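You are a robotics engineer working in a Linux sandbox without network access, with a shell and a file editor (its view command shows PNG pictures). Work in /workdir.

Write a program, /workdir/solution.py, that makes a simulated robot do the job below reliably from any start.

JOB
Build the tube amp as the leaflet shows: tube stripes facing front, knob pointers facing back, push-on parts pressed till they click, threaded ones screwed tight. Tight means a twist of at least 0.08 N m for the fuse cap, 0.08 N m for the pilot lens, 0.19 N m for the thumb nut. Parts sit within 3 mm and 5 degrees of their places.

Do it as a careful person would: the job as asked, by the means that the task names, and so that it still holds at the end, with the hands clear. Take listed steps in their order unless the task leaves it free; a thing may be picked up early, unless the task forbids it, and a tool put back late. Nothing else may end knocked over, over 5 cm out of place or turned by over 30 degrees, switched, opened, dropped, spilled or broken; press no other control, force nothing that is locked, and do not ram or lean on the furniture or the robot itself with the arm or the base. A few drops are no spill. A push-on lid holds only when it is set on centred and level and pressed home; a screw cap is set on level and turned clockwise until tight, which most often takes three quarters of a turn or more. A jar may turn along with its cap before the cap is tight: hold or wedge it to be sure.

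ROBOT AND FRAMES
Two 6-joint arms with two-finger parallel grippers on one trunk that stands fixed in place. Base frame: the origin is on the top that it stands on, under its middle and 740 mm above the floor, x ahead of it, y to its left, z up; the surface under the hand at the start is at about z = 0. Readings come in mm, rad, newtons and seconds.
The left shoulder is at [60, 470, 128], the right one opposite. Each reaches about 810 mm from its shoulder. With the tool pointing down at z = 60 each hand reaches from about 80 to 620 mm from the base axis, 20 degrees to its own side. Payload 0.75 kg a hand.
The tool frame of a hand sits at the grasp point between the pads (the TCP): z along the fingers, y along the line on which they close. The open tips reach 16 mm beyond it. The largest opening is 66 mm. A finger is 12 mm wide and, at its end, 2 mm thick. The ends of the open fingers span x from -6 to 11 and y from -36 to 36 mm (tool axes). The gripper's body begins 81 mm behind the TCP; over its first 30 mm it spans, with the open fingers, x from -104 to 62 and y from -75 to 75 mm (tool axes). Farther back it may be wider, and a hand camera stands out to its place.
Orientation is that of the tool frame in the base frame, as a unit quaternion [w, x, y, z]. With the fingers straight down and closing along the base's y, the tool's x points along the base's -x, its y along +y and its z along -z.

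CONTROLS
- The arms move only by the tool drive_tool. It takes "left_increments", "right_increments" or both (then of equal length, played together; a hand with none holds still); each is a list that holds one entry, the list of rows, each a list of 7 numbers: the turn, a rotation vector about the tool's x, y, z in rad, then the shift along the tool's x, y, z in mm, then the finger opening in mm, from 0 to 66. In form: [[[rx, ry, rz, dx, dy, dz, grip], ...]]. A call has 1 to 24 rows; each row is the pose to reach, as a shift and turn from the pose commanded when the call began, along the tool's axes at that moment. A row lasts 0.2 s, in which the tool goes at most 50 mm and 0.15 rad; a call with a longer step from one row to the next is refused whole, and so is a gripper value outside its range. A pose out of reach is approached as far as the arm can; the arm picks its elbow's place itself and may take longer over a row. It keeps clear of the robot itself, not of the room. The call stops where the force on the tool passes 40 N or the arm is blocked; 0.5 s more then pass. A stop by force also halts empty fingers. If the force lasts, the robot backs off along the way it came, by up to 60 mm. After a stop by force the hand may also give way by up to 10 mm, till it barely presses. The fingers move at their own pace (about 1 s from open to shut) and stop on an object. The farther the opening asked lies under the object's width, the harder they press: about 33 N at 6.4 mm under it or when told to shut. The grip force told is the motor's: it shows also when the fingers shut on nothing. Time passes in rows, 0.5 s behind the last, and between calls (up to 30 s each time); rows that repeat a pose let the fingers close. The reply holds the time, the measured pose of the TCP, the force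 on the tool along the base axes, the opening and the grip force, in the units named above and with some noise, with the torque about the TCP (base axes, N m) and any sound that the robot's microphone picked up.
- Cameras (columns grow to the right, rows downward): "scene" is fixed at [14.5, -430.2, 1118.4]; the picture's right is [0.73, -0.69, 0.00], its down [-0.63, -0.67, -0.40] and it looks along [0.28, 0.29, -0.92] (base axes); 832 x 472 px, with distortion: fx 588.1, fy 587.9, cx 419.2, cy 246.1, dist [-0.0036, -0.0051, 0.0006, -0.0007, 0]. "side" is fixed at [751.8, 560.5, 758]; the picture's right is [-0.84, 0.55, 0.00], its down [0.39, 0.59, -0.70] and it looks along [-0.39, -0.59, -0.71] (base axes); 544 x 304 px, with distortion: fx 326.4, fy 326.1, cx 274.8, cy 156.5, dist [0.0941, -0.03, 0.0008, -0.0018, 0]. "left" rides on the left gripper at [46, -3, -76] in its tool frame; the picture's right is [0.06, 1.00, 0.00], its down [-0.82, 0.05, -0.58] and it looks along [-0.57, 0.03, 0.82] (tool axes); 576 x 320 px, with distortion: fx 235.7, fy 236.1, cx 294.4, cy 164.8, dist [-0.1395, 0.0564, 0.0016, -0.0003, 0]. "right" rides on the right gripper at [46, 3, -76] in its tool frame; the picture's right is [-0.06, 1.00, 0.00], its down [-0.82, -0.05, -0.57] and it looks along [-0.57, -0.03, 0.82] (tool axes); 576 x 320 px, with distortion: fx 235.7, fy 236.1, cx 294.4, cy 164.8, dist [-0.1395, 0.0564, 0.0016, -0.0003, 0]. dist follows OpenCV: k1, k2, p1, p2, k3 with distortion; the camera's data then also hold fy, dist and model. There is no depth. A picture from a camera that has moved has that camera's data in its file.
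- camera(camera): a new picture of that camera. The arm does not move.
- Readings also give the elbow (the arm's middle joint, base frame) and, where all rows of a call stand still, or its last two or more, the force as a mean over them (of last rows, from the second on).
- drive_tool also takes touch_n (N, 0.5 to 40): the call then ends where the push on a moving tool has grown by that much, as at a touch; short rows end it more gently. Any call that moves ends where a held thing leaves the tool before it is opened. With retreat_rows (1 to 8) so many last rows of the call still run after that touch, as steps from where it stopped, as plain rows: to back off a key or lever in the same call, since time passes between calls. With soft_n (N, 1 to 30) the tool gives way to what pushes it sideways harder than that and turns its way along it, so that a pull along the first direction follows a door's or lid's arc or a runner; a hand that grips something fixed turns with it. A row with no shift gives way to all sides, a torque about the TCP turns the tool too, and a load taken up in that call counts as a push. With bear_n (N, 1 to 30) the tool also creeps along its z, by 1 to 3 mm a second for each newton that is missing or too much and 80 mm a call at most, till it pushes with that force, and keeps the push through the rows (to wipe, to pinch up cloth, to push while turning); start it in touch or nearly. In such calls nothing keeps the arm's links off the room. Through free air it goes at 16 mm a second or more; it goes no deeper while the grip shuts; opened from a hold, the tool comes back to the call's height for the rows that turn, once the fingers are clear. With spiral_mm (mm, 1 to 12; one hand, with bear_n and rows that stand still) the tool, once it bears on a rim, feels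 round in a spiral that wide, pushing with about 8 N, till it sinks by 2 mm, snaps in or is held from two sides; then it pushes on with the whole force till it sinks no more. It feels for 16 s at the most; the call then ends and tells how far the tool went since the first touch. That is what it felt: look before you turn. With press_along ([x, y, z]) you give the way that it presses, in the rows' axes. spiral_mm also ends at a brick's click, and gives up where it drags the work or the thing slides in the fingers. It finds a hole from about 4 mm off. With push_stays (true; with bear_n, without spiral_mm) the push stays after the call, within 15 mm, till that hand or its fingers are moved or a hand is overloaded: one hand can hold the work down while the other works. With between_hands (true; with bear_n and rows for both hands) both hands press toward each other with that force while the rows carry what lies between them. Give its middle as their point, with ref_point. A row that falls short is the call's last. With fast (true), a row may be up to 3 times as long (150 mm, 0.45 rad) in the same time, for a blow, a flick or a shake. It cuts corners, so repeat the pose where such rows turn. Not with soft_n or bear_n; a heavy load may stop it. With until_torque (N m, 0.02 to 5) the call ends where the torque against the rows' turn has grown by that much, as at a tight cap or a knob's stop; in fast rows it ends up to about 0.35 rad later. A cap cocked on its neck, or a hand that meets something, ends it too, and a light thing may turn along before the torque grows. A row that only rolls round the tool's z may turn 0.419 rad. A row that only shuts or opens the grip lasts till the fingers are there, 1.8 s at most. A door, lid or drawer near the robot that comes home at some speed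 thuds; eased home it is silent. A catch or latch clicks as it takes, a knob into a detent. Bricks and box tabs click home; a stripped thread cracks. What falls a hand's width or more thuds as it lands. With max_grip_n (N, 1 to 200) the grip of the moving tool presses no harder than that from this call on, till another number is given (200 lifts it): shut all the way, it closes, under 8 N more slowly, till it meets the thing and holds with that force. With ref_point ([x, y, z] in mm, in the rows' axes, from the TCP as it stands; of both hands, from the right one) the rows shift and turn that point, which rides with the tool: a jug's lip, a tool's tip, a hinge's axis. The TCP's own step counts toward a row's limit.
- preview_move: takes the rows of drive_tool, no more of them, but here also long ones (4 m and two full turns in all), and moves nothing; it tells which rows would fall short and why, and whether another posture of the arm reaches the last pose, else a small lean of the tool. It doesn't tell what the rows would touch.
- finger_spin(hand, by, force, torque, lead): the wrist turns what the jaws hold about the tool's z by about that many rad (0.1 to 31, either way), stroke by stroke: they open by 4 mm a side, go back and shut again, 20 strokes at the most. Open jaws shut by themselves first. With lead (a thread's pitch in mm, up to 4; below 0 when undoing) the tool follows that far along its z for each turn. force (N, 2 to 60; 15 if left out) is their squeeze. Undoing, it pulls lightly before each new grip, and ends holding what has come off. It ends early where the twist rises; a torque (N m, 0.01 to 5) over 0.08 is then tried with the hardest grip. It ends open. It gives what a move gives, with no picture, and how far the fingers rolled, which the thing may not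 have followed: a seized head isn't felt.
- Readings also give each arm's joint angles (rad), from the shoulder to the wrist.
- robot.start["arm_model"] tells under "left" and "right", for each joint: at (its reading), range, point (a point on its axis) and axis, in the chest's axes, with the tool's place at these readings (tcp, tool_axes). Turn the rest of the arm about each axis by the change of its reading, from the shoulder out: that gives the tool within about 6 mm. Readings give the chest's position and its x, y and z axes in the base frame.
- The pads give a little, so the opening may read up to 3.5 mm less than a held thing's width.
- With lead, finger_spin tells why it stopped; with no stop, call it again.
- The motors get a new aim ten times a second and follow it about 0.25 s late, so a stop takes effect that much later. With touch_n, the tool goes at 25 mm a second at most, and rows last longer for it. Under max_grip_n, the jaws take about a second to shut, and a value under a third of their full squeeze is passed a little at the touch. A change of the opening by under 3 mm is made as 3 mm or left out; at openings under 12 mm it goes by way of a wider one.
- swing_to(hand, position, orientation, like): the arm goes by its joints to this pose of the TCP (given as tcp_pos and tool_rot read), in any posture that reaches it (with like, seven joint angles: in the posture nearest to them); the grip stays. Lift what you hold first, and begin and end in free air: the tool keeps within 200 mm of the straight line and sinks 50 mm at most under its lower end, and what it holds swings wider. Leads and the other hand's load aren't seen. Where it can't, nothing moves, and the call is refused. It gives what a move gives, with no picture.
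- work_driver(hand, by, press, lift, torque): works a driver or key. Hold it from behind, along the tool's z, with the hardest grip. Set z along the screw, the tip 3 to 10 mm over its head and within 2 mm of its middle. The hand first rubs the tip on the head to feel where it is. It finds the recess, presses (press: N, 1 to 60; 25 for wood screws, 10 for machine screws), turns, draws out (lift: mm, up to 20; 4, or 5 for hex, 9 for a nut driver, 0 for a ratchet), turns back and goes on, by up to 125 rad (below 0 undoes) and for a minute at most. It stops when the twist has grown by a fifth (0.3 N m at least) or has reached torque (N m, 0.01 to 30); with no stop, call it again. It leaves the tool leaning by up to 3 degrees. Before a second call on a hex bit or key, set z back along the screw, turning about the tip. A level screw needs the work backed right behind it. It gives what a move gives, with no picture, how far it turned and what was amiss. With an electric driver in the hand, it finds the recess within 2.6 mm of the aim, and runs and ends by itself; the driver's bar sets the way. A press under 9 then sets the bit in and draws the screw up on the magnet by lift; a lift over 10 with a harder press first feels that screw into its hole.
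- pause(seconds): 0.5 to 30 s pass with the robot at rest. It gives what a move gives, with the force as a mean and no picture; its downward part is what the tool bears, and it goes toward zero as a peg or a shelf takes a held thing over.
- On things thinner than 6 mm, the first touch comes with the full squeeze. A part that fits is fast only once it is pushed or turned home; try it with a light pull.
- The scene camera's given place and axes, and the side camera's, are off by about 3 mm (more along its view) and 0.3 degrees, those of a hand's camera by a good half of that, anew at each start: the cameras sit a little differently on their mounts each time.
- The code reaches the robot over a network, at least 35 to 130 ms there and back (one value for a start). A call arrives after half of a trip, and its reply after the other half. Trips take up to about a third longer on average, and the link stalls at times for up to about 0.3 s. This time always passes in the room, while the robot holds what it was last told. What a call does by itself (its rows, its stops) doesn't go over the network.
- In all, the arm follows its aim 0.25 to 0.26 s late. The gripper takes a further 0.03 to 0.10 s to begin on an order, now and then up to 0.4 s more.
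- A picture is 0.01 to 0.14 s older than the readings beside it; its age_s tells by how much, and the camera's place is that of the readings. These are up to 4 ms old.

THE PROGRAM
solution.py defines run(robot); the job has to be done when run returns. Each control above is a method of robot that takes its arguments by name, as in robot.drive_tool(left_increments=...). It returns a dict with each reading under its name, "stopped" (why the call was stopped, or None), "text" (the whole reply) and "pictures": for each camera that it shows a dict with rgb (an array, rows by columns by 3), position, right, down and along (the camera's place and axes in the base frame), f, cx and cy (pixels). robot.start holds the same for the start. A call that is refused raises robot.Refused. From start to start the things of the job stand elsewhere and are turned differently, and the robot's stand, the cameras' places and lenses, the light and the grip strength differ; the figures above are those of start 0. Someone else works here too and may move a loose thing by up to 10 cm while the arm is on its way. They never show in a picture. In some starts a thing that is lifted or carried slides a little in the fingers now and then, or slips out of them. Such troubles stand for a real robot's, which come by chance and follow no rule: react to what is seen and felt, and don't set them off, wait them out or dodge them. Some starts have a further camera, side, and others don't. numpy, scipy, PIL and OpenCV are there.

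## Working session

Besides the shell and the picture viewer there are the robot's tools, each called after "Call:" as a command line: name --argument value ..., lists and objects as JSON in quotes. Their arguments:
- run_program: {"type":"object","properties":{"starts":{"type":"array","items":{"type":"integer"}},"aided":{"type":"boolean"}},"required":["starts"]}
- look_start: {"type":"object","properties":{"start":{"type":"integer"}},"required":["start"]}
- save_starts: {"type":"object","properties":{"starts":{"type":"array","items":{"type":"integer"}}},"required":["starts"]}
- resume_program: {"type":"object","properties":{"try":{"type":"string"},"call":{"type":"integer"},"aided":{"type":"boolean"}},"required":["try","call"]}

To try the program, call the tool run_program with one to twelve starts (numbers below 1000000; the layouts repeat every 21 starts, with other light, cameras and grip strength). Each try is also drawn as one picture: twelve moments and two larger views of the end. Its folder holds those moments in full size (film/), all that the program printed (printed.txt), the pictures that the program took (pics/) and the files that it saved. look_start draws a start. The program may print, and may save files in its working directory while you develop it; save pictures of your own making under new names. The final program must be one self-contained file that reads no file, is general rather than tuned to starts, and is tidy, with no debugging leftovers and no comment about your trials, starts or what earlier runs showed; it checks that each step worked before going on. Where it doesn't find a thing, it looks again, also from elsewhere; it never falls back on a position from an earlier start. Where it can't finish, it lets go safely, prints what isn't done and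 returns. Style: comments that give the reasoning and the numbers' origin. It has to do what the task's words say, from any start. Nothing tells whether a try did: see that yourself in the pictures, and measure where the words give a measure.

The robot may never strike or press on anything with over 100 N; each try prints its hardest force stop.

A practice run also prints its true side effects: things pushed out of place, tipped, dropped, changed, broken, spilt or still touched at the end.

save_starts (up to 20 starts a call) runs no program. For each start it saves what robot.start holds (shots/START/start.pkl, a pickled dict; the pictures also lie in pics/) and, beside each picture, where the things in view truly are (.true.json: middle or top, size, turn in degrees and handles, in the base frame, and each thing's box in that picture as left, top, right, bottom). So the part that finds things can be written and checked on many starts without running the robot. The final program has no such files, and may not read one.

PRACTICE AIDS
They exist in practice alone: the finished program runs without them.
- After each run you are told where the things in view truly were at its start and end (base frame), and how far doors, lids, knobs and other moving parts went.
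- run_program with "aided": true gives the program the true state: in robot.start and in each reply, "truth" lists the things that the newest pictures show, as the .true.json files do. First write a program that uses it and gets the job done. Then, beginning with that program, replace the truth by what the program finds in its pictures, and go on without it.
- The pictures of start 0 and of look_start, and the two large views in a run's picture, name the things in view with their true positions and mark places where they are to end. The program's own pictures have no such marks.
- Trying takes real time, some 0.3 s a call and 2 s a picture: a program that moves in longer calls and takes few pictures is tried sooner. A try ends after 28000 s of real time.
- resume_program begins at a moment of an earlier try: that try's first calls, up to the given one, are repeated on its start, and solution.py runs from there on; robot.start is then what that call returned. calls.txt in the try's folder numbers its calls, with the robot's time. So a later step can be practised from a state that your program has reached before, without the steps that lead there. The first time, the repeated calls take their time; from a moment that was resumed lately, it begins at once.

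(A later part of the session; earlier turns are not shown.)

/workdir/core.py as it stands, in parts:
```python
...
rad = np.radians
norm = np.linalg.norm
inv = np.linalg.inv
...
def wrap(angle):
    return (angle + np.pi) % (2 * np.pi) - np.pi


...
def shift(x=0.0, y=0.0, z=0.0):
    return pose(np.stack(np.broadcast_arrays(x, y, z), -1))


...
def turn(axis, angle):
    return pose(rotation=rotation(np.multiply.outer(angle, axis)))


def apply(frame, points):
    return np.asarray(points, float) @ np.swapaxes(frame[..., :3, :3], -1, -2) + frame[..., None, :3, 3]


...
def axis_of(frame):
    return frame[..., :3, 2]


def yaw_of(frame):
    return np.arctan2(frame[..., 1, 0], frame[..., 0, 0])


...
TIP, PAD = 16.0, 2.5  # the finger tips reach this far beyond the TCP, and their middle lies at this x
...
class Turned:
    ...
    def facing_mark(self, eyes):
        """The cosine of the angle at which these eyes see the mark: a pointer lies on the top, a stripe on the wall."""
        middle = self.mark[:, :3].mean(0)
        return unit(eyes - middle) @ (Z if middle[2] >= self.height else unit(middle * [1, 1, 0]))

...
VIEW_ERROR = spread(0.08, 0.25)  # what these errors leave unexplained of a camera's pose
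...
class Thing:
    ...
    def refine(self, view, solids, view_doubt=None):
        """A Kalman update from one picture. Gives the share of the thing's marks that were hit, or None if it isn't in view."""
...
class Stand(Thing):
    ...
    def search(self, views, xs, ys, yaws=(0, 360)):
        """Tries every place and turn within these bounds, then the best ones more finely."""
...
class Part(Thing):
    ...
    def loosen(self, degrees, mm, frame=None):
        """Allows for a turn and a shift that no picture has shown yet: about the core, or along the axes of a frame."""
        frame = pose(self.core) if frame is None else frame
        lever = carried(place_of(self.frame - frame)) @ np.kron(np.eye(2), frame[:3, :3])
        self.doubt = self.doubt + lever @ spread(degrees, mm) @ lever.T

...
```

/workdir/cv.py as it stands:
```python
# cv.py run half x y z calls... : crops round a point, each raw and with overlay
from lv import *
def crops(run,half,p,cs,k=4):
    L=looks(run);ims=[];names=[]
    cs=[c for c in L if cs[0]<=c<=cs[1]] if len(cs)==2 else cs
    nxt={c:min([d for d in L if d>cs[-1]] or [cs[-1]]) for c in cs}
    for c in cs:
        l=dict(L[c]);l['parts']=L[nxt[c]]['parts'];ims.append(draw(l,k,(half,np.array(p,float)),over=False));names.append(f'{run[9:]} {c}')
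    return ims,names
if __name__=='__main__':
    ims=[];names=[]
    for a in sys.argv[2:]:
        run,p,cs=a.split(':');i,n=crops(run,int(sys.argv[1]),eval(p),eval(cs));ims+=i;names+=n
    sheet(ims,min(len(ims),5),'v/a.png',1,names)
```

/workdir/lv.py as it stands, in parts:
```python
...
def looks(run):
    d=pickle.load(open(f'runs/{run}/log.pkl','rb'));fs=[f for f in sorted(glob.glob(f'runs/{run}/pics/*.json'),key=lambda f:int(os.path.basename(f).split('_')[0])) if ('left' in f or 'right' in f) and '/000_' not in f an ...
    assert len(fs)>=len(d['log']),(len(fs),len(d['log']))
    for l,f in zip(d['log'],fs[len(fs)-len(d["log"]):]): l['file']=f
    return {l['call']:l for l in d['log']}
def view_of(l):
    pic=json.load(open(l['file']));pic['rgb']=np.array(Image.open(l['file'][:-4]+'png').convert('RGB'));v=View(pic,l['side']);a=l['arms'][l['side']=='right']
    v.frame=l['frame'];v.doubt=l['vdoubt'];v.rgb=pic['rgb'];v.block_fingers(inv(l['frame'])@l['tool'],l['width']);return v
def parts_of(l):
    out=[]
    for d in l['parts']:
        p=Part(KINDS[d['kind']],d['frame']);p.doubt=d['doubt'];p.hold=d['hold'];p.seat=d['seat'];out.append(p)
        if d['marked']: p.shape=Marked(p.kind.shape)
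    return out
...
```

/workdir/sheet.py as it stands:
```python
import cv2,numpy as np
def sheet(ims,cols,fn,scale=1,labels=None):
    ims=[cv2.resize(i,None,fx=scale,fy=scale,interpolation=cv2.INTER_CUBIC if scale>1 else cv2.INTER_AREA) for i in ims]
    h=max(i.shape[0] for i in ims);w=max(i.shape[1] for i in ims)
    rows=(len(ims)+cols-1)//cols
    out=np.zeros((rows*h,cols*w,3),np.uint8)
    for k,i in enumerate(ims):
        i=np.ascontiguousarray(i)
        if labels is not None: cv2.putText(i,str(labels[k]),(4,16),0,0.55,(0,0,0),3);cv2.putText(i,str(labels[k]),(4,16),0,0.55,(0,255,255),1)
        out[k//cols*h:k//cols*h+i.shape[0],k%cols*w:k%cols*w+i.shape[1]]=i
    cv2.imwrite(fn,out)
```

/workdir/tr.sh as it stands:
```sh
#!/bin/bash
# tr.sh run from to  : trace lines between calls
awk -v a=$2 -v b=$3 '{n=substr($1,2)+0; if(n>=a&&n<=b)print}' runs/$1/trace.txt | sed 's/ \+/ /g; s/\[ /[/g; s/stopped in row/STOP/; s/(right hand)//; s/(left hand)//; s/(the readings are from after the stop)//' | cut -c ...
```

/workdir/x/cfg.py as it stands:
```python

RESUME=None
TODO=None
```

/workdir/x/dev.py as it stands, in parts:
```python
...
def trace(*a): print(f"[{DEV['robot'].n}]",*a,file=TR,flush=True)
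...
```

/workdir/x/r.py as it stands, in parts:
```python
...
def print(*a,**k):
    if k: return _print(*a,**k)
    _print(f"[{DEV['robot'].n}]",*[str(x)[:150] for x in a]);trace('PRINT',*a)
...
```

```bash
cd /workdir && grep -B14 "READ_MARK None" runs/038*/trace.txt | grep -E "MATCH|READ_MARK" | cut -c6-120; cat > t81.py <<'EOF'
# in-hand yaw with different spin priors
from lv import *
import collections
TN={'power tube':'power tube','rectifier tube':'rectifier','amp knob':'knob'}
R=collections.defaultdict(list)
for run in sys.argv[1:]:
    L=looks(run);tc=None
    for k,l in L.items():
        T=l['truth'] or [];tc=([t for t in T if t['name']=='amp chassis'] or [tc])[0]
        if 'check_hold' not in l['tag'] or tc is None: continue
        for i,p in enumerate(parts_of(l)):
            if p.hold is None or not isinstance(p.shape,Marked) or axis_of(p.frame)[2]<.9: continue
            g=l['stands'][0][0]@inv(shift(*tc['centre'][:2])@turn(Z,rad(tc['yaw']))@shift(0,1))
            mid=apply(inv(g)@p.frame,[[0,0,p.kind.height/2]])[0];ts=[t for t in T if TN.get(t['name'])==p.kind.name and norm(mid-t['centre'])<15]
            if not ts: continue
            v=view_of(l);err=lambda q:round(np.degrees(wrap(rad(ts[0]['yaw'])-yaw_of(inv(g)@q.frame))),1);out=[err(p)]
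            for s in (0,2.5):
                q=parts_of(l)[i];q.loosen((0,0,s),0,q.frame);q.loosen((0.2,0.7,0.2),(0.4,0.2,0.4),l['tool']@shift(PAD,0,8));q.refine(v,[],VIEW_ERROR);out.append(err(q))
            R[p.kind.name=='knob'].append(out+[round(float(p.kind.shape.facing_mark(apply(inv(p.frame),[v.eye])[0])),2)])
for k,v in R.items():
    v=np.array(v);print('knob' if k else 'tube',len(v),'rms',np.sqrt((v[:,:3]**2).mean(0)).round(2).tolist())
    print([r.tolist() for r in v if abs(r[:3]).max()>2.4])
    if not k: w=v[v[:,3]>.3];print('facing',len(w),np.sqrt((w[:,:3]**2).mean(0)).round(2).tolist())
EOF
python3 t81.py $(ls runs | grep ^038)
```

```text
038_start154/trace.txt-[937] MATCH v1 0.67 0.00 rel[ 0.1 -0.   0.2] tilt0.7 yaw0
038_start154/trace.txt-[940] MATCH v2 0.71 0.00 rel[ 0.2 -0.2 -0.1] tilt0.5 yaw-0
038_start154/trace.txt-[942] MATCH v3 0.73 0.00 rel[ 0.2 -0.4 -0.3] tilt0.5 yaw0
038_start154/trace.txt-[944] MATCH v4 0.71 0.00 rel[ 0.2 -0.4 -0.3] tilt0.5 yaw0
038_start154/trace.txt:[944] READ_MARK None rel[ 0.1 -0.1 -0.7] tilt0.3 yaw1 TRUE-est [-0.   1.1  0.2] tilt 0/0 yaw
038_start158/trace.txt-[822] MATCH v1 0.84 0.00 rel[-0.1  0.1 -0.1] tilt0.3 yaw0
038_start158/trace.txt-[825] MATCH v2 0.77 0.01 rel[-0.  -0.1 -0.1] tilt0.2 yaw0
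038_start158/trace.txt-[828] MATCH v3 0.77 0.00 rel[ 0.1 -0.  -0.3] tilt0.3 yaw0
038_start158/trace.txt-[831] MATCH v4 0.79 0.00 rel[ 0.1  0.  -0.3] tilt0.3 yaw0
038_start158/trace.txt:[831] READ_MARK None rel[-0.1  0.4  0.5] tilt0.6 yaw-0 TRUE-est [-0.3  1.8 -1. ] tilt 0/1 ya
038_start158/trace.txt-[868] MATCH v1 0.80 0.11 rel[-0.2 -0.   0.1] tilt0.9 yaw0
038_start158/trace.txt-[871] MATCH v2 0.79 0.13 rel[-0.1 -0.2 -0. ] tilt0.5 yaw-0
038_start158/trace.txt-[873] MATCH v3 0.78 0.15 rel[-0.3 -0.1 -0.2] tilt0.6 yaw-0
038_start158/trace.txt-[875] MATCH v4 0.80 0.13 rel[-0.2 -0.1 -0.2] tilt0.4 yaw0
038_start158/trace.txt:[875] READ_MARK None rel[ 0.1 -0.2 -0.9] tilt0.8 yaw-0 TRUE-est [-0.2  1.4  0.4] tilt 0/1 ya
038_start158/trace.txt-[971] MATCH v1 0.66 0.05 rel[ 0.  -0.1  0. ] tilt0.7 yaw0
038_start158/trace.txt-[973] MATCH v2 0.72 0.06 rel[ 0.  -0.1  0.2] tilt0.3 yaw-0
038_start158/trace.txt-[976] MATCH v3 0.76 0.60 rel[ 0.  -0.3 -0.1] tilt0.2 yaw1
038_start158/trace.txt-[978] MATCH v4 0.76 0.57 rel[-0.  -1.  -0.6] tilt0.5 yaw1
038_start158/trace.txt:[978] READ_MARK None rel[-0.  -1.  -0.6] tilt0.5 yaw1 TRUE-est [-0.3  1.3  0.1] tilt 0/0 yaw
knob 44 rms [1.44, 1.25, 0.86]
[[-6.3, -5.0, -0.9, 0.86], [-5.4, -5.1, -2.2, 0.85]]
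tube 44 rms [1.07, 1.06, 1.1]
[[-3.1, -3.1, -3.1, 0.3], [2.9, 2.9, 3.4, 0.03]]
facing 4 [0.5, 0.54, 0.75]
```

```bash
cd /workdir && python3 - <<'EOF'
from cv import *
ims=[];n=[]
for r,p,cs in(('038_start158',(371,-21,95),(822,831)),('038_start158',(313,-23,95),(868,875)),('038_start154',(399,-56,95),(937,944))):
    a,b=crops(r,75,p,cs,k=2);ims+=a;n+=b
sheet(ims,4,'v/a.png',1,n)
EOF
```

```text
(no output)
```

View /workdir/v/a.png

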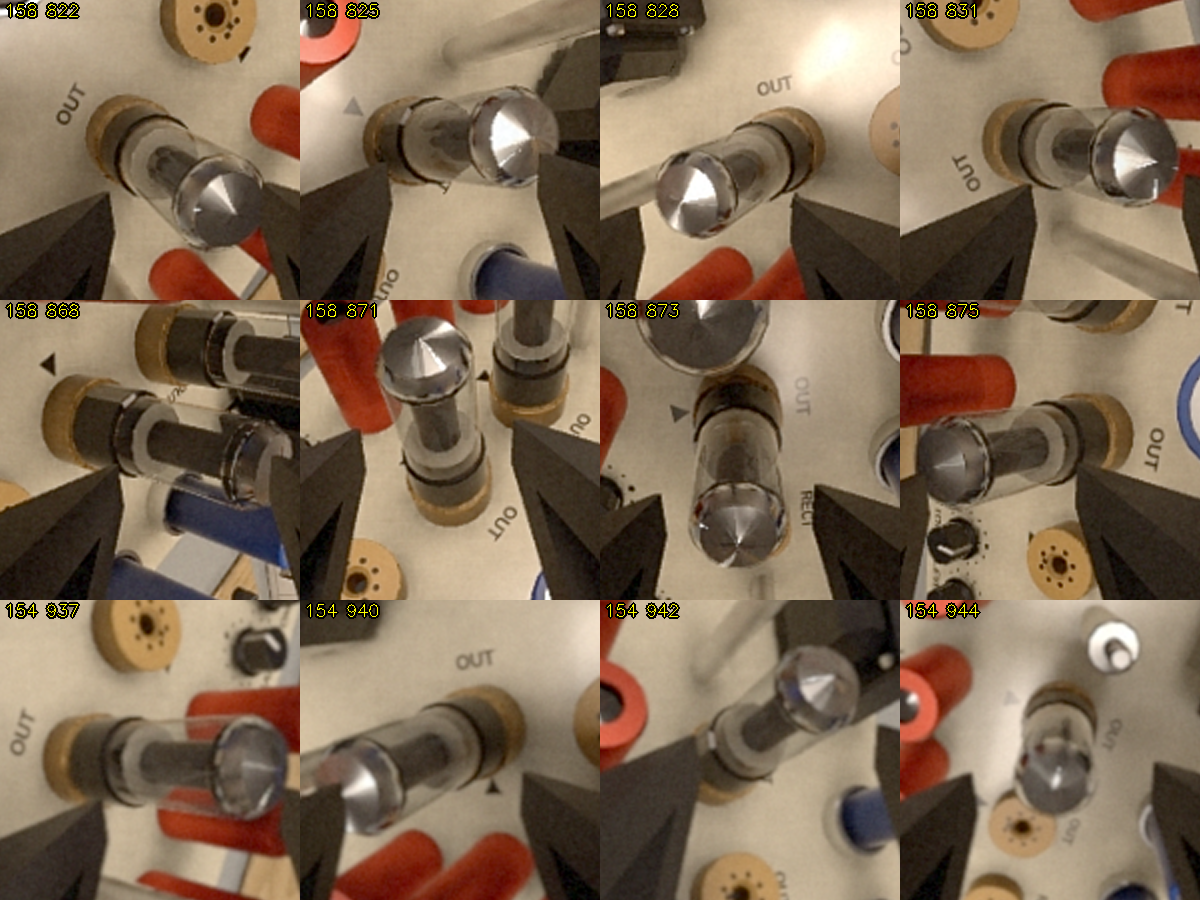

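```bash
cd /workdir && python3 - <<'EOF'
import re,glob,collections
R=collections.defaultdict(list)
for f in sorted(glob.glob('runs/03[3-9]*/trace.txt')):
    ex={}
    for l in open(f):
        m=re.search(r'EXAMINE (.*) v(\d) \[(.*)\]',l)
        if m: ex[m[1]]=m
        m=re.search(r'\[(\d+)\] INSPECT (TROUBLE the )?(.*)@\[(.*)\] ax',l)
        if m and m[3] in ex:
            s=int(ex[m[3]][3].split(',')[0]);R[m[3]].append((s,bool(m[2]),f[6:-10].replace('start',''),m[1],' '.join(m[4].replace('.','').split())))
for k,v in R.items():
    print(k,len(v),'; '.join(f"{s}{'x' if t else ''} {r}:{c}"+(f"({p})" if k=='pilot lens' and s>75 else '') for s,t,r,c,p in sorted(v) if 70<s<(125 if k=='knob' else 112)))
EOF
P="INSPECT|PLAN|SEAT|PRINT|FIND|SET_IN|SIGHT|PRESS|heard|STOP|feel"; for a in "162 700 790" ; do echo "== $a"; ./tr.sh 038_start$a 175 | grep -E "$P"; done
```

```text
fuse cap 177 71x 33_7:547; 73x 35_123:256; 73x 35_123:263; 73x 36_133:198; 74x 33_7:288; 76x 33_7:928; 76x 35_123:139; 78x 33_7:533; 78x 33_7:838; 79x 33_7:161; 79x 33_7:409; 79x 33_7:668; 80x 35_122:143; 80x 36_133:185; 82x 33_7:808; 82x 33_7:953; 83x 33_7:819; 85x 33_7:796; 88x 33_8:265; 89x 33_7:939; 90x 33_8:140; 91x 36_133:221; 92x 36_144:193; 93x 36_133:168; 97 36_133:140; 99 33_8:303; 100 33_7:660; 106 33_8:292; 110 33_8:317; 110 36_130:150
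pilot lens 95 72x 38_155:141; 72x 38_155:271; 77x 36_142:134(428 -377 20); 79x 36_133:589(364 -267 10); 93x 38_154:337(505 -398 10); 99 36_133:614(436 -383 15); 100 38_151:301(489 -402 10); 100 38_151:315(490 -411 5); 102 38_154:378(505 -398 10); 106 38_151:265(419 -404 13); 107 38_155:296(496 -312 12); 108 36_134:271(445 -379 6); 108 38_155:284(497 -312 12); 109 36_130:270(411 -412 20); 109 38_151:242(408 -405 20); 111 33_9:253(493 -381 11); 111 36_133:126(429 -382 1); 111 36_134:245(443 -379 4)
knob 89 103x 35_123:541
small tube 73 
shield 109 
capacitor 84 
power tube 75 
rectifier 36 
guard 32 
thumb nut 64 111 38_163:999
== 162 700 790
[701] SIGHT True 0.88 moved [0.2 0.1 -0. -0.2 0.1 0.1] TRUE-est [-0.4 -0.9 -0.4] tilt 0/0
[708] l sink>feel_for_hole 2 {'bear_n': 8, 'spiral_mm': 2, 'press_along': [0.51, -0.01, 0.86]} t1584 p[-54.9 -57.8 126.4] w28.5 F[-5.8 12.5 -3.7] Tz-0.04/0.11 the left tool we
[709] l set_in>relax 1 t1585 p[-54.9 -58.4 130.9] w28.5 F[-7. 14.4 -4.2] Tz-0.06/0.03 heard: snap
[714] SIGHT True 0.91 moved [0.8 0.1 -0. -0.1 0.8 0.4] TRUE-est [-0.1 -0.9 0.3] tilt 1/1
[721] SIGHT True 0.89 moved [0.4 0.1 0. -0.1 0.4 0.2] TRUE-est [-0.2 -0.3 0. ] tilt 0/0
[724] l sink>feel_for_hole 2 {'bear_n': 8, 'spiral_mm': 2, 'press_along': [0.52, -0.02, 0.86]} t1612 p[-57. -53.1 116.5] w28.5 F[-1.1 2. 0.5] Tz0.02/-0.06 the left tool went s
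[727] SET_IN TROUBLE the shield has levered another part out
[727] PRINT Trouble: the shield has levered another part out.
[732] SIGHT True 0.95 moved [1.3 0.8 -0. -0.8 0.9 0.5] TRUE-est [0.6 -1.1 0.1] tilt 1/0
[734] SET_IN rel[0.9 -0.2 0.4] tilt0.2 yaw0
[739] PLAN_PRESS right tilt 0
[747] r press_on_top>press 7 t1657 p[-57.7 -56.8 127.4] w8.8 F[4.6 7.5 24.1] Tz0.02/-0.04 heard: snap
[748] PRESS True 
[750] SEAT 9 shield
[758] INSPECT shield@[371. 185. 39.] ax[0. 0. 100.] TRUE-est [1.3 -0.6 -0.1] tilt 0/0
[758] PLAN shield right cost 2.0 tilt 45/45 at [-0.3 -1.7 51.8] to seat stroke 0.0
[765] INSPECT power tube@[308. 186. 69.] ax[0. -0. 100.] TRUE-est [0.8 -0.7 0. ] tilt 0/0 yaw -1
[765] PLAN shield right cost 2.0 tilt 45/45 at [-0.3 -1.7 51.8] to seat stroke 0.0
[771] SIGHT True 0.95 moved [-0.8 0.2 -0.1 -0.2 0.6 -1. ] TRUE-est [1.5 -1. 0.1] tilt 0/1
[780] SIGHT True 0.91 moved [-0.3 -0.1 -0. -0.4 -0.6 -1.1] TRUE-est [1.3 -1.4 -0.8] tilt 2/2
[782] SIGHT True 0.87 moved [0.2 -0.2 0. 0.2 -0.1 -0.4] TRUE-est [0.6 -1.6 -1.1] tilt 0/0
[785] SIGHT True 0.91 moved [0.1 -0.3 0. 1.7 0.3 -0.2] TRUE-est [0.3 -1.5 -0.9] tilt 0/0
[789] SET_IN rel[0.3 0.3 2. ] tilt0.4 yaw-70
[790] r push_on>press 7 t1744 p[-62.2 -60.4 117.5] w28.5 F[-3.5 0.7 25.5] Tz0.02/-0.22 heard: snap
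```

```bash
cd /workdir && ls && wc -l src/*.py && cat go.sh && cat build.py && cat ed.py
```

```text
ba.py
ba2.py
body.py
build.py
cal.pkl
cal2.pkl
cam0.py
chassis_p.pkl
core.py
cv.py
dv.py
ed.py
em.py
fake.py
go.sh
iv.py
kin0.py
lib0.py
lv.py
old
pics
poses.pkl
pr.sh
runs
sheet.py
shots
show.py
sm.sh
solution.py
src
start0
sv.py
sv2.py
sva.py
t1.py
t10.py
t11.py
t12.py
t13.py
t14.py
t15.py
t16.py
t17.py
t18.py
t19.py
t2.py
t20.py
t21.py
t22.py
t23.py
t24.py
t25.py
t26.py
t27.py
t28.py
t29.py
t3.py
t30.py
t31.py
t32.py
t33.py
t34.py
t35.py
t36.py
t37.py
t38.py
t39.py
t4.py
t40.py
t41.py
t42.py
t43.py
t44.py
t45.py
t46.py
t47.py
t48.py
t49.py
t5.py
t50.py
t51.py
t52.py
t53.py
t54.py
t55.py
t56.py
t57.py
t58.py
t59.py
t6.py
t60.py
t61.py
t62.py
t63.py
t64.py
t65.py
t66.py
t67.py
t68.py
t69.py
t7.py
t70.py
t71.py
t72.py
t73.py
t74.py
t75.py
t76.py
t77.py
t78.py
t79.py
t8.py
t80.py
t81.py
t9.py
tb.py
tr.sh
tt.py
v
x
   170 src/a_geometry.py
    91 src/b_body.py
   250 src/c_view.py
   190 src/d_shapes.py
   185 src/e_arm.py
   327 src/e_things.py
   427 src/f_cell.py
   213 src/g_plan.py
   201 src/h_hands.py
   195 src/i_job.py
  2249 total
#!/bin/bash
# go.sh "RESUME" "TODO" [extra]
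printf "\nRESUME=$1\nTODO=$2\n" > x/cfg.py; python3 build.py x/dev.py x/cfg.py x/r.py $3
import sys,glob,re
def core():
    return ''.join(open(f).read() for f in sorted(glob.glob('/workdir/src/*.py')))
if __name__=='__main__':
    s=core()
    open('/workdir/core.py','w').write(s)
    for extra in sys.argv[1:]: s+='\n'+open(extra).read()
    open('/workdir/solution.py','w').write(s.rstrip()+'\n')
    compile(s,'solution.py','exec'); print(len(s.splitlines()),'lines')
import os;os.chdir('/workdir')
def sub(f,a,b,n=1):
    s=open(f).read();assert s.count(a)>=1,(f,a);open(f,'w').write(s.replace(a,b) if n==0 else s.replace(a,b,n))
def between(f,a,b,new):
    s=open(f).read();i=s.index(a);j=s.index(b,i) if b else len(s);open(f,'w').write(s[:i]+new+s[j:])
```

```bash
cd /workdir && cat src/g_plan.py
```

```text
# ------------------------------------------------------------------------------------------------
# Choosing arm and grasp, and a place to set a part down on where no one grasp will do
# ------------------------------------------------------------------------------------------------

HOVER = 14.0  # how far a part or the finger tips stay above what they are to meet, till a picture has been taken
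PUSH_GAP = 3.0  # how far behind a part the tips come down to push it


@dataclass
class Move:
    cost: float
    arm: Arm
    grasp: np.ndarray  # the tool's pose in the part's frame
    seat: Seat
    spin: np.ndarray  # the part's pose in the seat's frame
    stroke: float = 0.0  # how far the hand can then turn it clockwise


def rise_for(kind, frame, tools):
    """How far the open hand must go up for its tips to clear a part in this pose."""
    top = (apply(frame, kind.spheres[:, :3])[:, 2] + kind.spheres[:, 3]).max()
    return top + HOVER - (place_of(tools) + TIP * axis_of(tools))[..., 2]


def strokes(costs):
    """For each grasp: through how many spins the hand can turn on clockwise."""
    free, steps = np.isfinite(costs), 0
    for step in range(1, costs.shape[-1]):
        free = free & np.isfinite(np.roll(costs, step, -1))
        steps = steps + free
    return steps


def links(first, second):
    """The cost of one grasp in two poses, by the part's spin in the second: spins x arms x grips x grasp's spins."""
    return np.array([first + np.roll(second, -spin, -1) for spin in range(first.shape[-1])])


def levelling(frame):
    """The spin about its axis from which grasps are tabled for a part in this pose, so that some close level."""
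    return turn(Z, np.arctan2(-frame[2, 1], -frame[2, 0]) * (abs(frame[2, 2]) < 0.98))


class Planner:
    def __init__(self, cell):
        self.cell = cell
        self.snags = []  # the tool's poses where the present step has gone wrong before

    def shyness(self, tools):
        """A cost for being placed and turned like one of the snags, so that the next try is another one."""
        twists = [twist_between(snag, tools) / [0.6, 0.6, 0.6, 25, 25, 100] for snag in self.snags]
        return sum(1.5 * np.exp(-(twist ** 2).sum(-1)) for twist in twists)

    def costs(self, part, frame, depth=0.0, wanted=True):
        """What each grasp of the part in this pose costs, by arm, grip and spin. The cost is infinite where an arm
        can't come straight down to it. It grows with the hand's tilt, near things and joint limits, and for
        a stretched arm, whose height is hard to set."""
        cell, kind = self.cell, part.kind
        tools = frame @ kind.grasps
        tilt, slant = angle_between(axis_of(tools), -Z), np.abs(tools[..., 2, 1])
        costs, solids = np.full((2, *tilt.shape), np.inf), cell.furniture + cell.things([part])
        for arm, cost, chosen in zip(cell.arms, costs, np.broadcast_to(wanted & (tilt < rad(68)) & (slant < 0.55), costs.shape)):
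            heights = np.array([0, 0.3, 1])[:, None] * np.maximum(rise_for(kind, frame, tools[chosen]), depth + HOVER)
            joints = arm.joints_for(shift(z=heights) @ tools[chosen])
            slack, gap = joint_slack(joints).min(0), np.zeros(chosen.sum())
            free = (slack > 0) & (np.ptp(joints, axis=0).max(-1) < 1)
            for stage in joints[::-1]:
                gap[free] = cell.gaps(arm, stage[free], kind.opening, solids)
                free &= gap > 1
            cost[chosen] = np.where(free, 0.5 * (tilt[chosen] / rad(45)) ** 2 + (slant[chosen] / 0.35) ** 2
                                    + np.maximum(1 - gap / 6, 0) ** 2 + np.maximum(1 - slack / 0.2, 0) ** 2
                                    + np.maximum(2.1 - 2 * joints[0, :, 2], 0) ** 2, np.inf)
        off_middle = 0 if kind.round else np.abs(kind.grasps[..., 0, 3]) / 150  # the guard would hang askew
        return costs + off_middle + self.shyness(tools)

    def ease(self, part, frame):
        """The cost of the best grasp of the part in this pose."""
        return self.costs(part, frame @ levelling(frame)).min()

    def seat_costs(self, part, seat, frame):
        """The costs in a socket count double, and a thread wants long strokes. Also gives those, in rad."""
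        costs = 2 * self.costs(part, frame, seat.depth * (part.seat is None))
        # A camera that looks along a long part's axis sees neither its lower end nor how it leans.
        sights = apply(part.kind.grasps, [place_of(self.cell.arms[0].mount)])[..., 0, :]
        costs += (part.kind.height > 30) * 1.5 * np.maximum(1 - np.hypot(sights[..., 0], sights[..., 1]) / 60, 0)
        turns = strokes(costs) * 2 * np.pi / part.kind.spins
        return costs + (seat.torque > 0) * 2.5 / (turns + 0.3), turns

    def best(self, part, costs, seat, spins, turns=None):
        """The cheapest move among the links with these spins."""
        kind, costs = part.kind, costs[spins]
        costs = costs + self.cell.random.uniform(0, 0.05, costs.shape)  # so that a second try differs from the first
        spin, arm, grip, around = np.unravel_index(costs.argmin(), costs.shape)
        stroke = 0 if turns is None else turns[arm, grip, (around + spins[spin]) % kind.spins]
        return Move(costs.min(), self.cell.arms[arm], kind.grasps[grip, around], seat, kind.spun(spins[spin]), stroke)

    def stopovers(self, part, pitch):
        """Free places for setting the part down with its axis at this angle from the vertical."""
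        cell, kind, others = self.cell, part.kind, self.cell.obstacles([part])
        rings = [] if pitch else [ring for ring in cell.rings(kind) if kind.fits_among(cell.loose_solids([part]), ring.frame, 1)]
        if not pitch and kind.sections[0][2] < 0.3 * kind.core:  # it doesn't stand safely on its stem
            return rings
        places = cell.places(FIELD_X, FIELD_Y)
        reach = np.ones((int(kind.size / 2) + 3,) * 2)
        flat = cv2.erode(places[..., 2], reach) == cv2.dilate(places[..., 2], reach)
        places = places[::4, ::4][(flat & (places[..., 2] < PLATE))[::4, ::4]]
        room = np.min([solid.distance(places + 15 * Z) for solid in others], 0)
        out = np.array([norm(places - arm.shoulder, axis=1) for arm in cell.arms])
        merits = np.where((room > kind.size * np.sin(pitch) + 30) & (out.min(0) > 250), np.minimum(room, 90) - out.max(0) / 10, -np.inf)
        frames, yaws = [], np.arange(0, 360, 60 if np.sin(pitch) > 0.1 else 360)
        while np.isfinite(merits).any() and len(frames) < max(6 * len(yaws), 10):
            place = places[merits.argmax()]
            merits[norm(places - place, axis=1) < 80] = -np.inf
            rests = turn(Z, rad(yaws + 30 * (len(frames) % 12 == 6))) @ turn(Y, pitch)
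            frames += list(pose(place + kind.rest_height(pitch) * Z) @ rests @ shift(z=-kind.core))
        return rings + [Seat(kind, None, frame) for frame in frames]

    def plan(self, part, seat):
        """The next move: to the seat if a good grasp fits both ends, else to where the part can be taken anew."""
        kind, spins, level = part.kind, np.arange(part.kind.spins), levelling(part.frame)
        here = self.costs(part, part.frame @ level)
        there, turns = self.seat_costs(part, seat, seat.frame @ level)
        move = self.best(part, links(here, there), seat, spins[:1] if kind.marked else spins, turns)
        move.cost = move.cost if part.oriented else np.inf

        wanted = np.isfinite(here + np.zeros_like(there)).any(-1, keepdims=True) | np.isfinite(there).any(-1, keepdims=True)
        # Upright is best. What is upside down and hemmed in may first have to go to a freer place as it is.
        upright = np.full(here.shape, np.inf)
        for pitch, enough in ((0, 3), (np.pi / 2, 8), (angle_between(axis_of(part.frame), Z), 99)):
            for stop in self.stopovers(part, pitch) if move.cost > enough else ():
                between = self.costs(part, stop.frame, stop.depth, wanted)
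                onward = links(there, between).min((1, 2, 3))
                if not part.oriented:  # the mark must come round to the other side
                    onward = 4 + (stop.frame @ kind.spun(spins))[:, :3, 1] @ (part.frame @ level)[:3, 1] + 6 * pitch
                # Where two moves won't do either, the part should get upright, or to where it can be set upright.
                upright = upright if pitch else np.minimum(upright, between)
                detour = 20 + 3 * pitch + min(links(upright, between).min(), 5) / 2 + self.cell.random.uniform(0, 0.5)
                onward = np.minimum(onward if kind.marked else np.full(kind.spins, onward.min()), detour)
                way = self.best(part, links(here, between) + 1.5 + onward[:, None, None, None], stop, spins)
                move = min(move, way, key=lambda option: option.cost)
        if np.isinf(move.cost):
            raise Trouble(f"no way is found to bring the {kind.name} to its place")
        move.grasp, move.spin = level @ move.grasp, (level if move.seat is seat else np.eye(4)) @ move.spin @ inv(level)
        return move

    def plan_stroke(self, part):
        """The grasp from which a threaded part can best be turned on."""
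        costs, turns = self.seat_costs(part, part.seat, part.frame)
        move = self.best(part, costs[None], part.seat, [0], turns)
        if np.isinf(move.cost):
            raise Trouble(f"no arm can turn the {part.kind.name}")
        return move

    def plan_press(self, part, opening):
        """The pose in which the finger tips best stand on top of a seated part. Gives arm, pose and the point of touch."""
        cell, leans = self.cell, rad(np.arange(-60, 61, 10))
        points = np.array([(PAD - 6 * np.sign(lean), 0, TIP) for lean in leans])  # a leaning tip stands on its lower edge
        tools = (part.seat.frame @ shift(z=part.kind.height) @ turn(Z, rad(np.arange(0, 360, 15)))[:, None]
                 @ turn(Y, leans) @ HAND_DOWN @ pose(-points))
        options = []
        for arm in cell.arms:
            joints = arm.joints_for(shift(z=[0, 2 * HOVER])[:, None, None] @ tools)
            slack = joint_slack(joints).min(0)
            for at in zip(*np.nonzero(slack > 0)):
                gap = cell.gaps(arm, joints[0][at], opening, cell.furniture + cell.things([part]))
                cost = 2 * leans[at[1]] ** 2 + max(1 - gap / 8, 0) ** 2 + max(1 - slack[at] / 0.3, 0) ** 2 + self.shyness(tools[at])
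                options += [(cost, arm, tools[at], points[at[1]])] * bool(gap > 1)
        if not options:
            raise Trouble(f"no arm can press on the {part.kind.name}")
        return min(options, key=lambda option: option[0])[1:]

    def pushes(self, part, floor):
        """Ways and lengths by which the part can slide to where it is easier to take, the best first."""
        kind, (x, y, z) = part.kind, axis_of(part.frame)
        others = self.cell.obstacles([part]) + [board.solids()[0] for board in self.cell.boards if floor < BOARD_TOP]
        lengths, options = np.arange(0, 91, 5), []
        for step in range(8):
            way = turn(Z, np.arctan2(y, x) + step * np.pi / 4)[:3, 0]
            gaps = clearance(others, apply(pose(np.outer(lengths, way)) @ part.frame, kind.spheres[:, :3]), kind.spheres[:, 3])
            rolls = abs(z) < 0.2 and step % 4 > 0  # pushed from the side, what lies flat may roll anywhere
            for length in lengths[np.cumprod(gaps > min(gaps[0], 1) - 1.5) > 0][3::3]:
                ease = max(self.ease(part, pose(slid * way) @ part.frame) for slid in (length - 4, length + 2))
                options.append((ease + length / 100 + 3 * rolls, way, length))
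        return [option[1:] for option in sorted(options, key=lambda option: option[0]) if np.isfinite(option[0])]

    def plan_push(self, part):
        """A push with the shut finger tips that frees a wedged part. Gives the arm, the tool's first pose and the shift."""
        cell, arm, fingers = self.cell, self.cell.nearest_arm(part.core), hand_spheres(0)[:2 * len(FINGER_SPHERES)]
        x, y, floor = cell.places(*np.repeat(part.core[:2, None], 2, 1))[0, 0]
        solids, backs = cell.furniture + cell.things([part]), np.arange(8, part.kind.size + 40, 1.5)
        for way, length in self.pushes(part, floor)[:12]:
            # The hand's spin, its lean about x and y, its offset to the side and its lift are drawn at random, then round the best ones.
            draws, push = cell.random.normal(0, [2, 0.4, 0.4, 2, 8], (1200, 5)), (length + PUSH_GAP) * way
            for _ in range(4):
                # The lower the tips the better, but between a round part and a wall there is room only higher up.
                lifts = np.minimum(np.abs(draws[:, 4]), max(min(part.core[2] - floor, 16), 3))
                hands = (pose(np.outer(draws[:, 3], np.cross(Z, way)) + np.outer(lifts, Z), rotation(draws[:, 1:4] * [1, 1, 0]))
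                         @ turn(Z, draws[:, 0]))
                tools = pose((x, y, floor + 6) - np.outer(backs, way))[:, None] @ hands @ HAND_DOWN @ shift(-PAD, 0, -TIP)
                back = (clearance(part.solids(), apply(tools, fingers[:, :3]), fingers[:, 3]) > PUSH_GAP).argmax(0)
                tools = tools[back, np.arange(len(draws))]
                joints = arm.joints_for(pose([0 * Z, push / 2, push, 20 * Z, 60 * Z, push + 60 * Z])[:, None] @ tools)
                free = (joint_slack(joints).min(0) > 0.05) & (np.ptp(joints, axis=0).max(-1) < 1) & (back > 0)
                gap = np.full(len(draws), -99.0)
                gap[free] = cell.gaps(arm, joints[:, free], 0, solids).min(0)
                costs = (backs[back] / 10 + ((draws[:, 1:] / [1, 1, 6, 12]) ** 2).sum(1) + 6 * np.maximum(1 - gap / 6, 0) ** 2
                         + self.shyness(tools))
                draws = np.repeat(draws[np.argsort(costs)[:15]], 25, 0) + cell.random.normal(0, [0.15, 0.05, 0.05, 1, 1.5], (375, 5))
            if gap[costs.argmin()] > 1:
                return arm, tools[costs.argmin()], push
        raise Trouble(f"the fingers find no room at the {part.kind.name}")
```

```bash
cd /workdir && cat src/h_hands.py
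```

```text
# ------------------------------------------------------------------------------------------------
# Handling the parts
# ------------------------------------------------------------------------------------------------

# Twists in N m. A running thread takes under 0.05. Once the part meets its seat the twist grows by 0.8 a radian,
# and the fingers slip from about 0.3 on, which makes the hand wander and shove the chassis.
SEATED_TWIST, TIGHT_TWIST = 0.11, 0.21
LEAD = 0.17  # mm that a thread advances per radian


class Fitter:
    def __init__(self, robot):
        self.cell = Cell(robot)
        self.planner = Planner(self.cell)

    def move_to(self, arm, tool, **options):
        stopped = arm.glide(tool, **options)
        if stopped:
            raise Trouble(f"the {arm.side} arm was stopped: {stopped}")

    def sight(self, part, view, degrees, mm, frame=None):
        """Corrects the part's pose as this hand's camera sees it, within these bounds. One picture leaves much
        open, so wider bounds are taken only where they fit clearly better. Says whether the part shows."""
        before, fits = (part.frame, part.doubt), []
        # The guard looks much the same one stripe further on.
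        for slid, wider, handicap in [(0, 1, 0), (0, 5, 0.15)] + [(-GUARD_PITCH, 1, 0.05), (GUARD_PITCH, 1, 0.05)] * (not part.kind.round):
            part.frame, part.doubt = before[0] @ shift(slid), before[1]
            part.loosen(wider * np.array(degrees), wider * np.array(mm), frame)
            share = part.refine(view, self.cell.things([part]), VIEW_ERROR)
            if share and share >= 0.5:
                fits.append((share - handicap, part.frame, part.doubt))
        part.frame, part.doubt = max(fits, key=lambda found: found[0])[1:] if fits else before
        return bool(fits)

    def grip(self, part, move):
        """Goes over the part, looks at it once more, comes straight down and shuts the fingers on it."""
        cell, arm, kind = self.cell, move.arm, part.kind
        cell.park(cell.other(arm))
        arm.opening, tool = kind.opening, part.frame @ move.grasp
        cell.travel(arm, arm.joints_for(shift(z=rise_for(kind, part.frame, tool)) @ tool))
        if not self.sight(part, cell.look(arm), 1, (1.5, 1.5, 0.5)):
            raise Trouble(f"the {kind.name} does not show under the hand")
        part.straighten()
        tool = part.frame @ move.grasp
        self.move_to(arm, shift(z=HOVER / 2 + rise_for(kind, part.frame, tool) - HOVER) @ tool)
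        self.move_to(arm, tool, step=8, rest=1)
        arm.settle(tool, across=1.5, upright=1.5)
        before = arm.tool
        arm.set_fingers(0)
        if not -4.5 < arm.width - kind.width < 4:  # the pads give by up to 3.5 mm
            self.open_and_rise(arm, part)
            raise Trouble(f"the fingers missed the {kind.name}")
        # The fingers centre the part between them and turn it square to their faces.
        hold = inv((before + arm.tool) / 2) @ part.frame
        hold = aligned(pose(place_of(hold), rotation(rotation_vector(hold[:3, :3]))), axis_of(hold) * [1, 0, 1])
        middle = apply(hold, [place_of(move.grasp @ shift(PAD, 0, 8)) * [not kind.round, 0, 1]])[0]
        arm.part, part.hold = part, shift(y=-middle[1]) @ hold
        part.frame, part.doubt = arm.tool @ part.hold, np.zeros((6, 6))
        part.loosen((0.3, 1, 0.3), (0.5, 0.3, 0.5), arm.tool @ shift(PAD, 0, 8))
        part.loosen((0, 0, 0.4), 0, part.frame)

    def open_and_rise(self, arm, part):
        arm.set_fingers(max(part.kind.opening, arm.width + 8))
        if arm.part:
            part.move(arm.tool @ part.hold)
        arm.part = part.hold = None
        self.move_to(arm, shift(z=max(rise_for(part.kind, part.frame, arm.tool), 0)) @ arm.tool, step=10, rest=1)

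    def check_hold(self, arm, stand):
        """Looks at the held part and at what is under it. The part may have slid or swung, but only along the pads."""
        part = arm.part
        if arm.width < part.kind.width - 8:
            raise Trouble(f"the {part.kind.name} has slipped out of the fingers")
        view = self.cell.look(arm)
        self.sight(part, view, (0.2, 0.7, 0.2), (0.4, 0.2, 0.4), arm.tool @ shift(PAD, 0, 8))
        part.hold = inv(arm.tool) @ part.frame
        if stand in self.cell.boards:  # a board shifts a little whenever something is taken off it
            stand.doubt = stand.doubt + spread((0, 0, 0.5), (1.5, 1.5, 0))
            stand.refine(view, self.cell.things([stand]), VIEW_ERROR)

    def pick(self, part, move):
        """Takes the part and lifts it out of what it stands in."""
        self.grip(part, move)
        stood_in = [seat for seat in self.cell.sockets(part.kind) if seat.holds(part.frame)]
        origin = stood_in[0] if stood_in else Seat(part.kind, None, part.frame)
        part.seat, part.way_back = None, Move(0, move.arm, move.grasp, origin, turn(Z, yaw_of(inv(origin.frame) @ part.frame)))
        self.move_to(move.arm, shift(z=max(origin.depth, 6) + HOVER) @ move.arm.tool, step=6)

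    def lift_clear(self, arm):
        """Lifts the held part straight out of whatever it may be in."""
        part, heights = arm.part, np.arange(0, 80, 4)
        centres = apply(shift(z=heights) @ part.frame, part.kind.spheres[:, :3])
        height = heights[np.minimum(clearance([TABLE] + self.cell.things([part]), centres, part.kind.spheres[:, 3]), HOVER / 2).argmax()]
        if height:
            self.move_to(arm, shift(z=height) @ arm.tool, step=6)

    def push_free(self, part):
        """Slides a part that lies too close to other things to be taken."""
        arm, tool, push = self.planner.plan_push(part)
        self.cell.park(self.cell.other(arm))
        arm.opening = 0.0
        self.cell.travel(arm, arm.joints_for(shift(z=60) @ tool))
        self.move_to(arm, tool, step=8, rest=1)
        arm.settle(tool, across=2, upright=2)
        self.move_to(arm, pose(push) @ tool, step=3, rest=1)
        part.move(pose(push - PUSH_GAP * unit(push)) @ part.frame)
        self.move_to(arm, pose(push - 5 * unit(push)) @ tool, step=3)
        self.move_to(arm, shift(z=60) @ arm.tool, rest=1)

    def set_in(self, part, move):
        """Carries the part over its seat, aims by the camera and lowers it in."""
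        cell, arm, seat = self.cell, move.arm, move.seat

        def tool(height):
            """The tool's pose for the part to be this high above home."""
            return shift(z=height) @ seat.frame @ move.spin @ inv(part.hold)

        def offset():
            return place_of(arm.tool @ part.hold - seat.frame)

        def sink(edge, level, leeway):
            """Bears down lightly at the height of an edge. If the part then stays above the level, it feels round for
            the hole, unless the hand has strayed so far that aiming anew is better. Says whether it got below."""
            arm.follow([arm.joints_for(tool(min(offset()[2], edge) - 1))], rest=2, force=6, point=point, pace=5)
            if offset()[2] > level and norm(offset()[:2]) < leeway:
                arm.feel_for_hole(int(leeway))
            return offset()[2] < level

        def lower(leeway):
            """Goes past each rim and on to the bottom. Says whether the part got there."""
            for rim, goal in zip(seat.rims, [rim + 3 for rim in seat.rims[1:]] + [seat.play]):
                arm.settle(tool(rim + 3), point, 2, 2)
                self.check_hold(arm, seat.stand)
                arm.settle(tool(rim + 3), point)
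                # First only a little way in, so that the part bears lightly if it meets the rim.
                self.move_to(arm, tool(max(rim - 5, goal)), step=1.5, rest=1)
                inside = max(rim - 3.5, goal + 1.5)  # the chamfers let it sink by up to 2.6 mm beside the hole
                if offset()[2] > inside and not sink(rim - 1.5, inside, leeway):
                    return False
                if offset()[2] > goal + 1:
                    self.move_to(arm, tool(goal), step=3, rest=1)
            return sink(goal, min(inside, goal + 3), leeway + 1)

        cell.travel(arm, arm.joints_for(tool(seat.depth + HOVER)))
        self.check_hold(arm, seat.stand)
        if not seat.depth:
            self.move_to(arm, tool(4), step=6)
            self.move_to(arm, tool(-1.5), step=2, rest=1)
            return
        point = place_of(part.hold)
        for leeway in (2.3, 2.8, 3.3, 4):
            if lower(leeway) and (cell.ear.clicks >= 0 or move is part.way_back):
                return
            arm.relax()
            self.move_to(arm, shift(z=seat.depth + 5 - offset()[2]) @ arm.tool, step=4)
            part.loosen((0, 0, 1), (0, 0, 2), part.frame)  # the rim may have pushed it up between the fingers
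            if cell.ear.clicks < 0 and move is not part.way_back:
                raise Trouble(f"the {part.kind.name} has levered another part out")
        raise Trouble(f"the {part.kind.name} does not go into its place")

    def press(self, arm, tool, point):
        """Pushes straight down, harder and harder, till there is a click. Says whether there was one."""
        ear, joints = self.cell.ear, arm.joints_for(tool)
        clicks = ear.clicks
        for force in (16, 23, 30, 38, 48):
            arm.follow([joints], rest=3, force=force, point=point, pace=5 if force < 32 else 40)
            if ear.clicks > clicks or place_of(arm.tool - tool)[2] < -5:
                break
        arm.relax()
        return ear.clicks > clicks

    def press_on_top(self, part):
        """Presses with the finger tips, which bear more than a grip on a smooth part does. Gives the arm and whether it clicked."""
        opening = part.kind.width - 12  # the tips then straddle a dome and the hole in a shield
        arm, tool, point = self.planner.plan_press(part, opening)
        self.cell.park(self.cell.other(arm))
        arm.opening = opening
        self.cell.travel(arm, arm.joints_for(shift(z=2 * HOVER) @ tool))
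        self.move_to(arm, shift(z=6) @ tool, step=6, rest=1)
        arm.settle(shift(z=6) @ tool, point)
        self.move_to(arm, tool, step=2)
        clicked = self.press(arm, tool, point)
        self.move_to(arm, shift(z=HOVER) @ arm.tool, step=6)
        arm.set_fingers(part.kind.opening)
        return arm, clicked

    def stroke(self, arm, part, angle, twist, step=0.12):
        """Turns the held part clockwise about its seat's axis, as far as the arm can. Says whether the twist stopped it."""
        axis = pose(place_of(part.seat.frame))
        angles = np.linspace(0, angle, int(abs(angle) / step) + 2)[1:]
        path = arm.joints_for(axis @ shift(z=-LEAD * angles) @ turn(Z, -angles) @ inv(axis) @ arm.tool)
        smooth = np.abs(np.diff(np.vstack([arm.joints, path]), axis=0)).max(1) < 0.5  # no joint jumps from one end of its range to the other
        path = path[np.cumprod(smooth & (joint_slack(path) > -0.06)) > 0]
        stopped = len(path) and arm.follow(path, rest=2, force=4, point=place_of(part.hold), until_torque=twist)
        if stopped and "torque" not in stopped:
            raise Trouble(f"the {arm.side} arm was stopped: {stopped}")
        if not stopped:
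            arm.relax()
        return bool(stopped)
```

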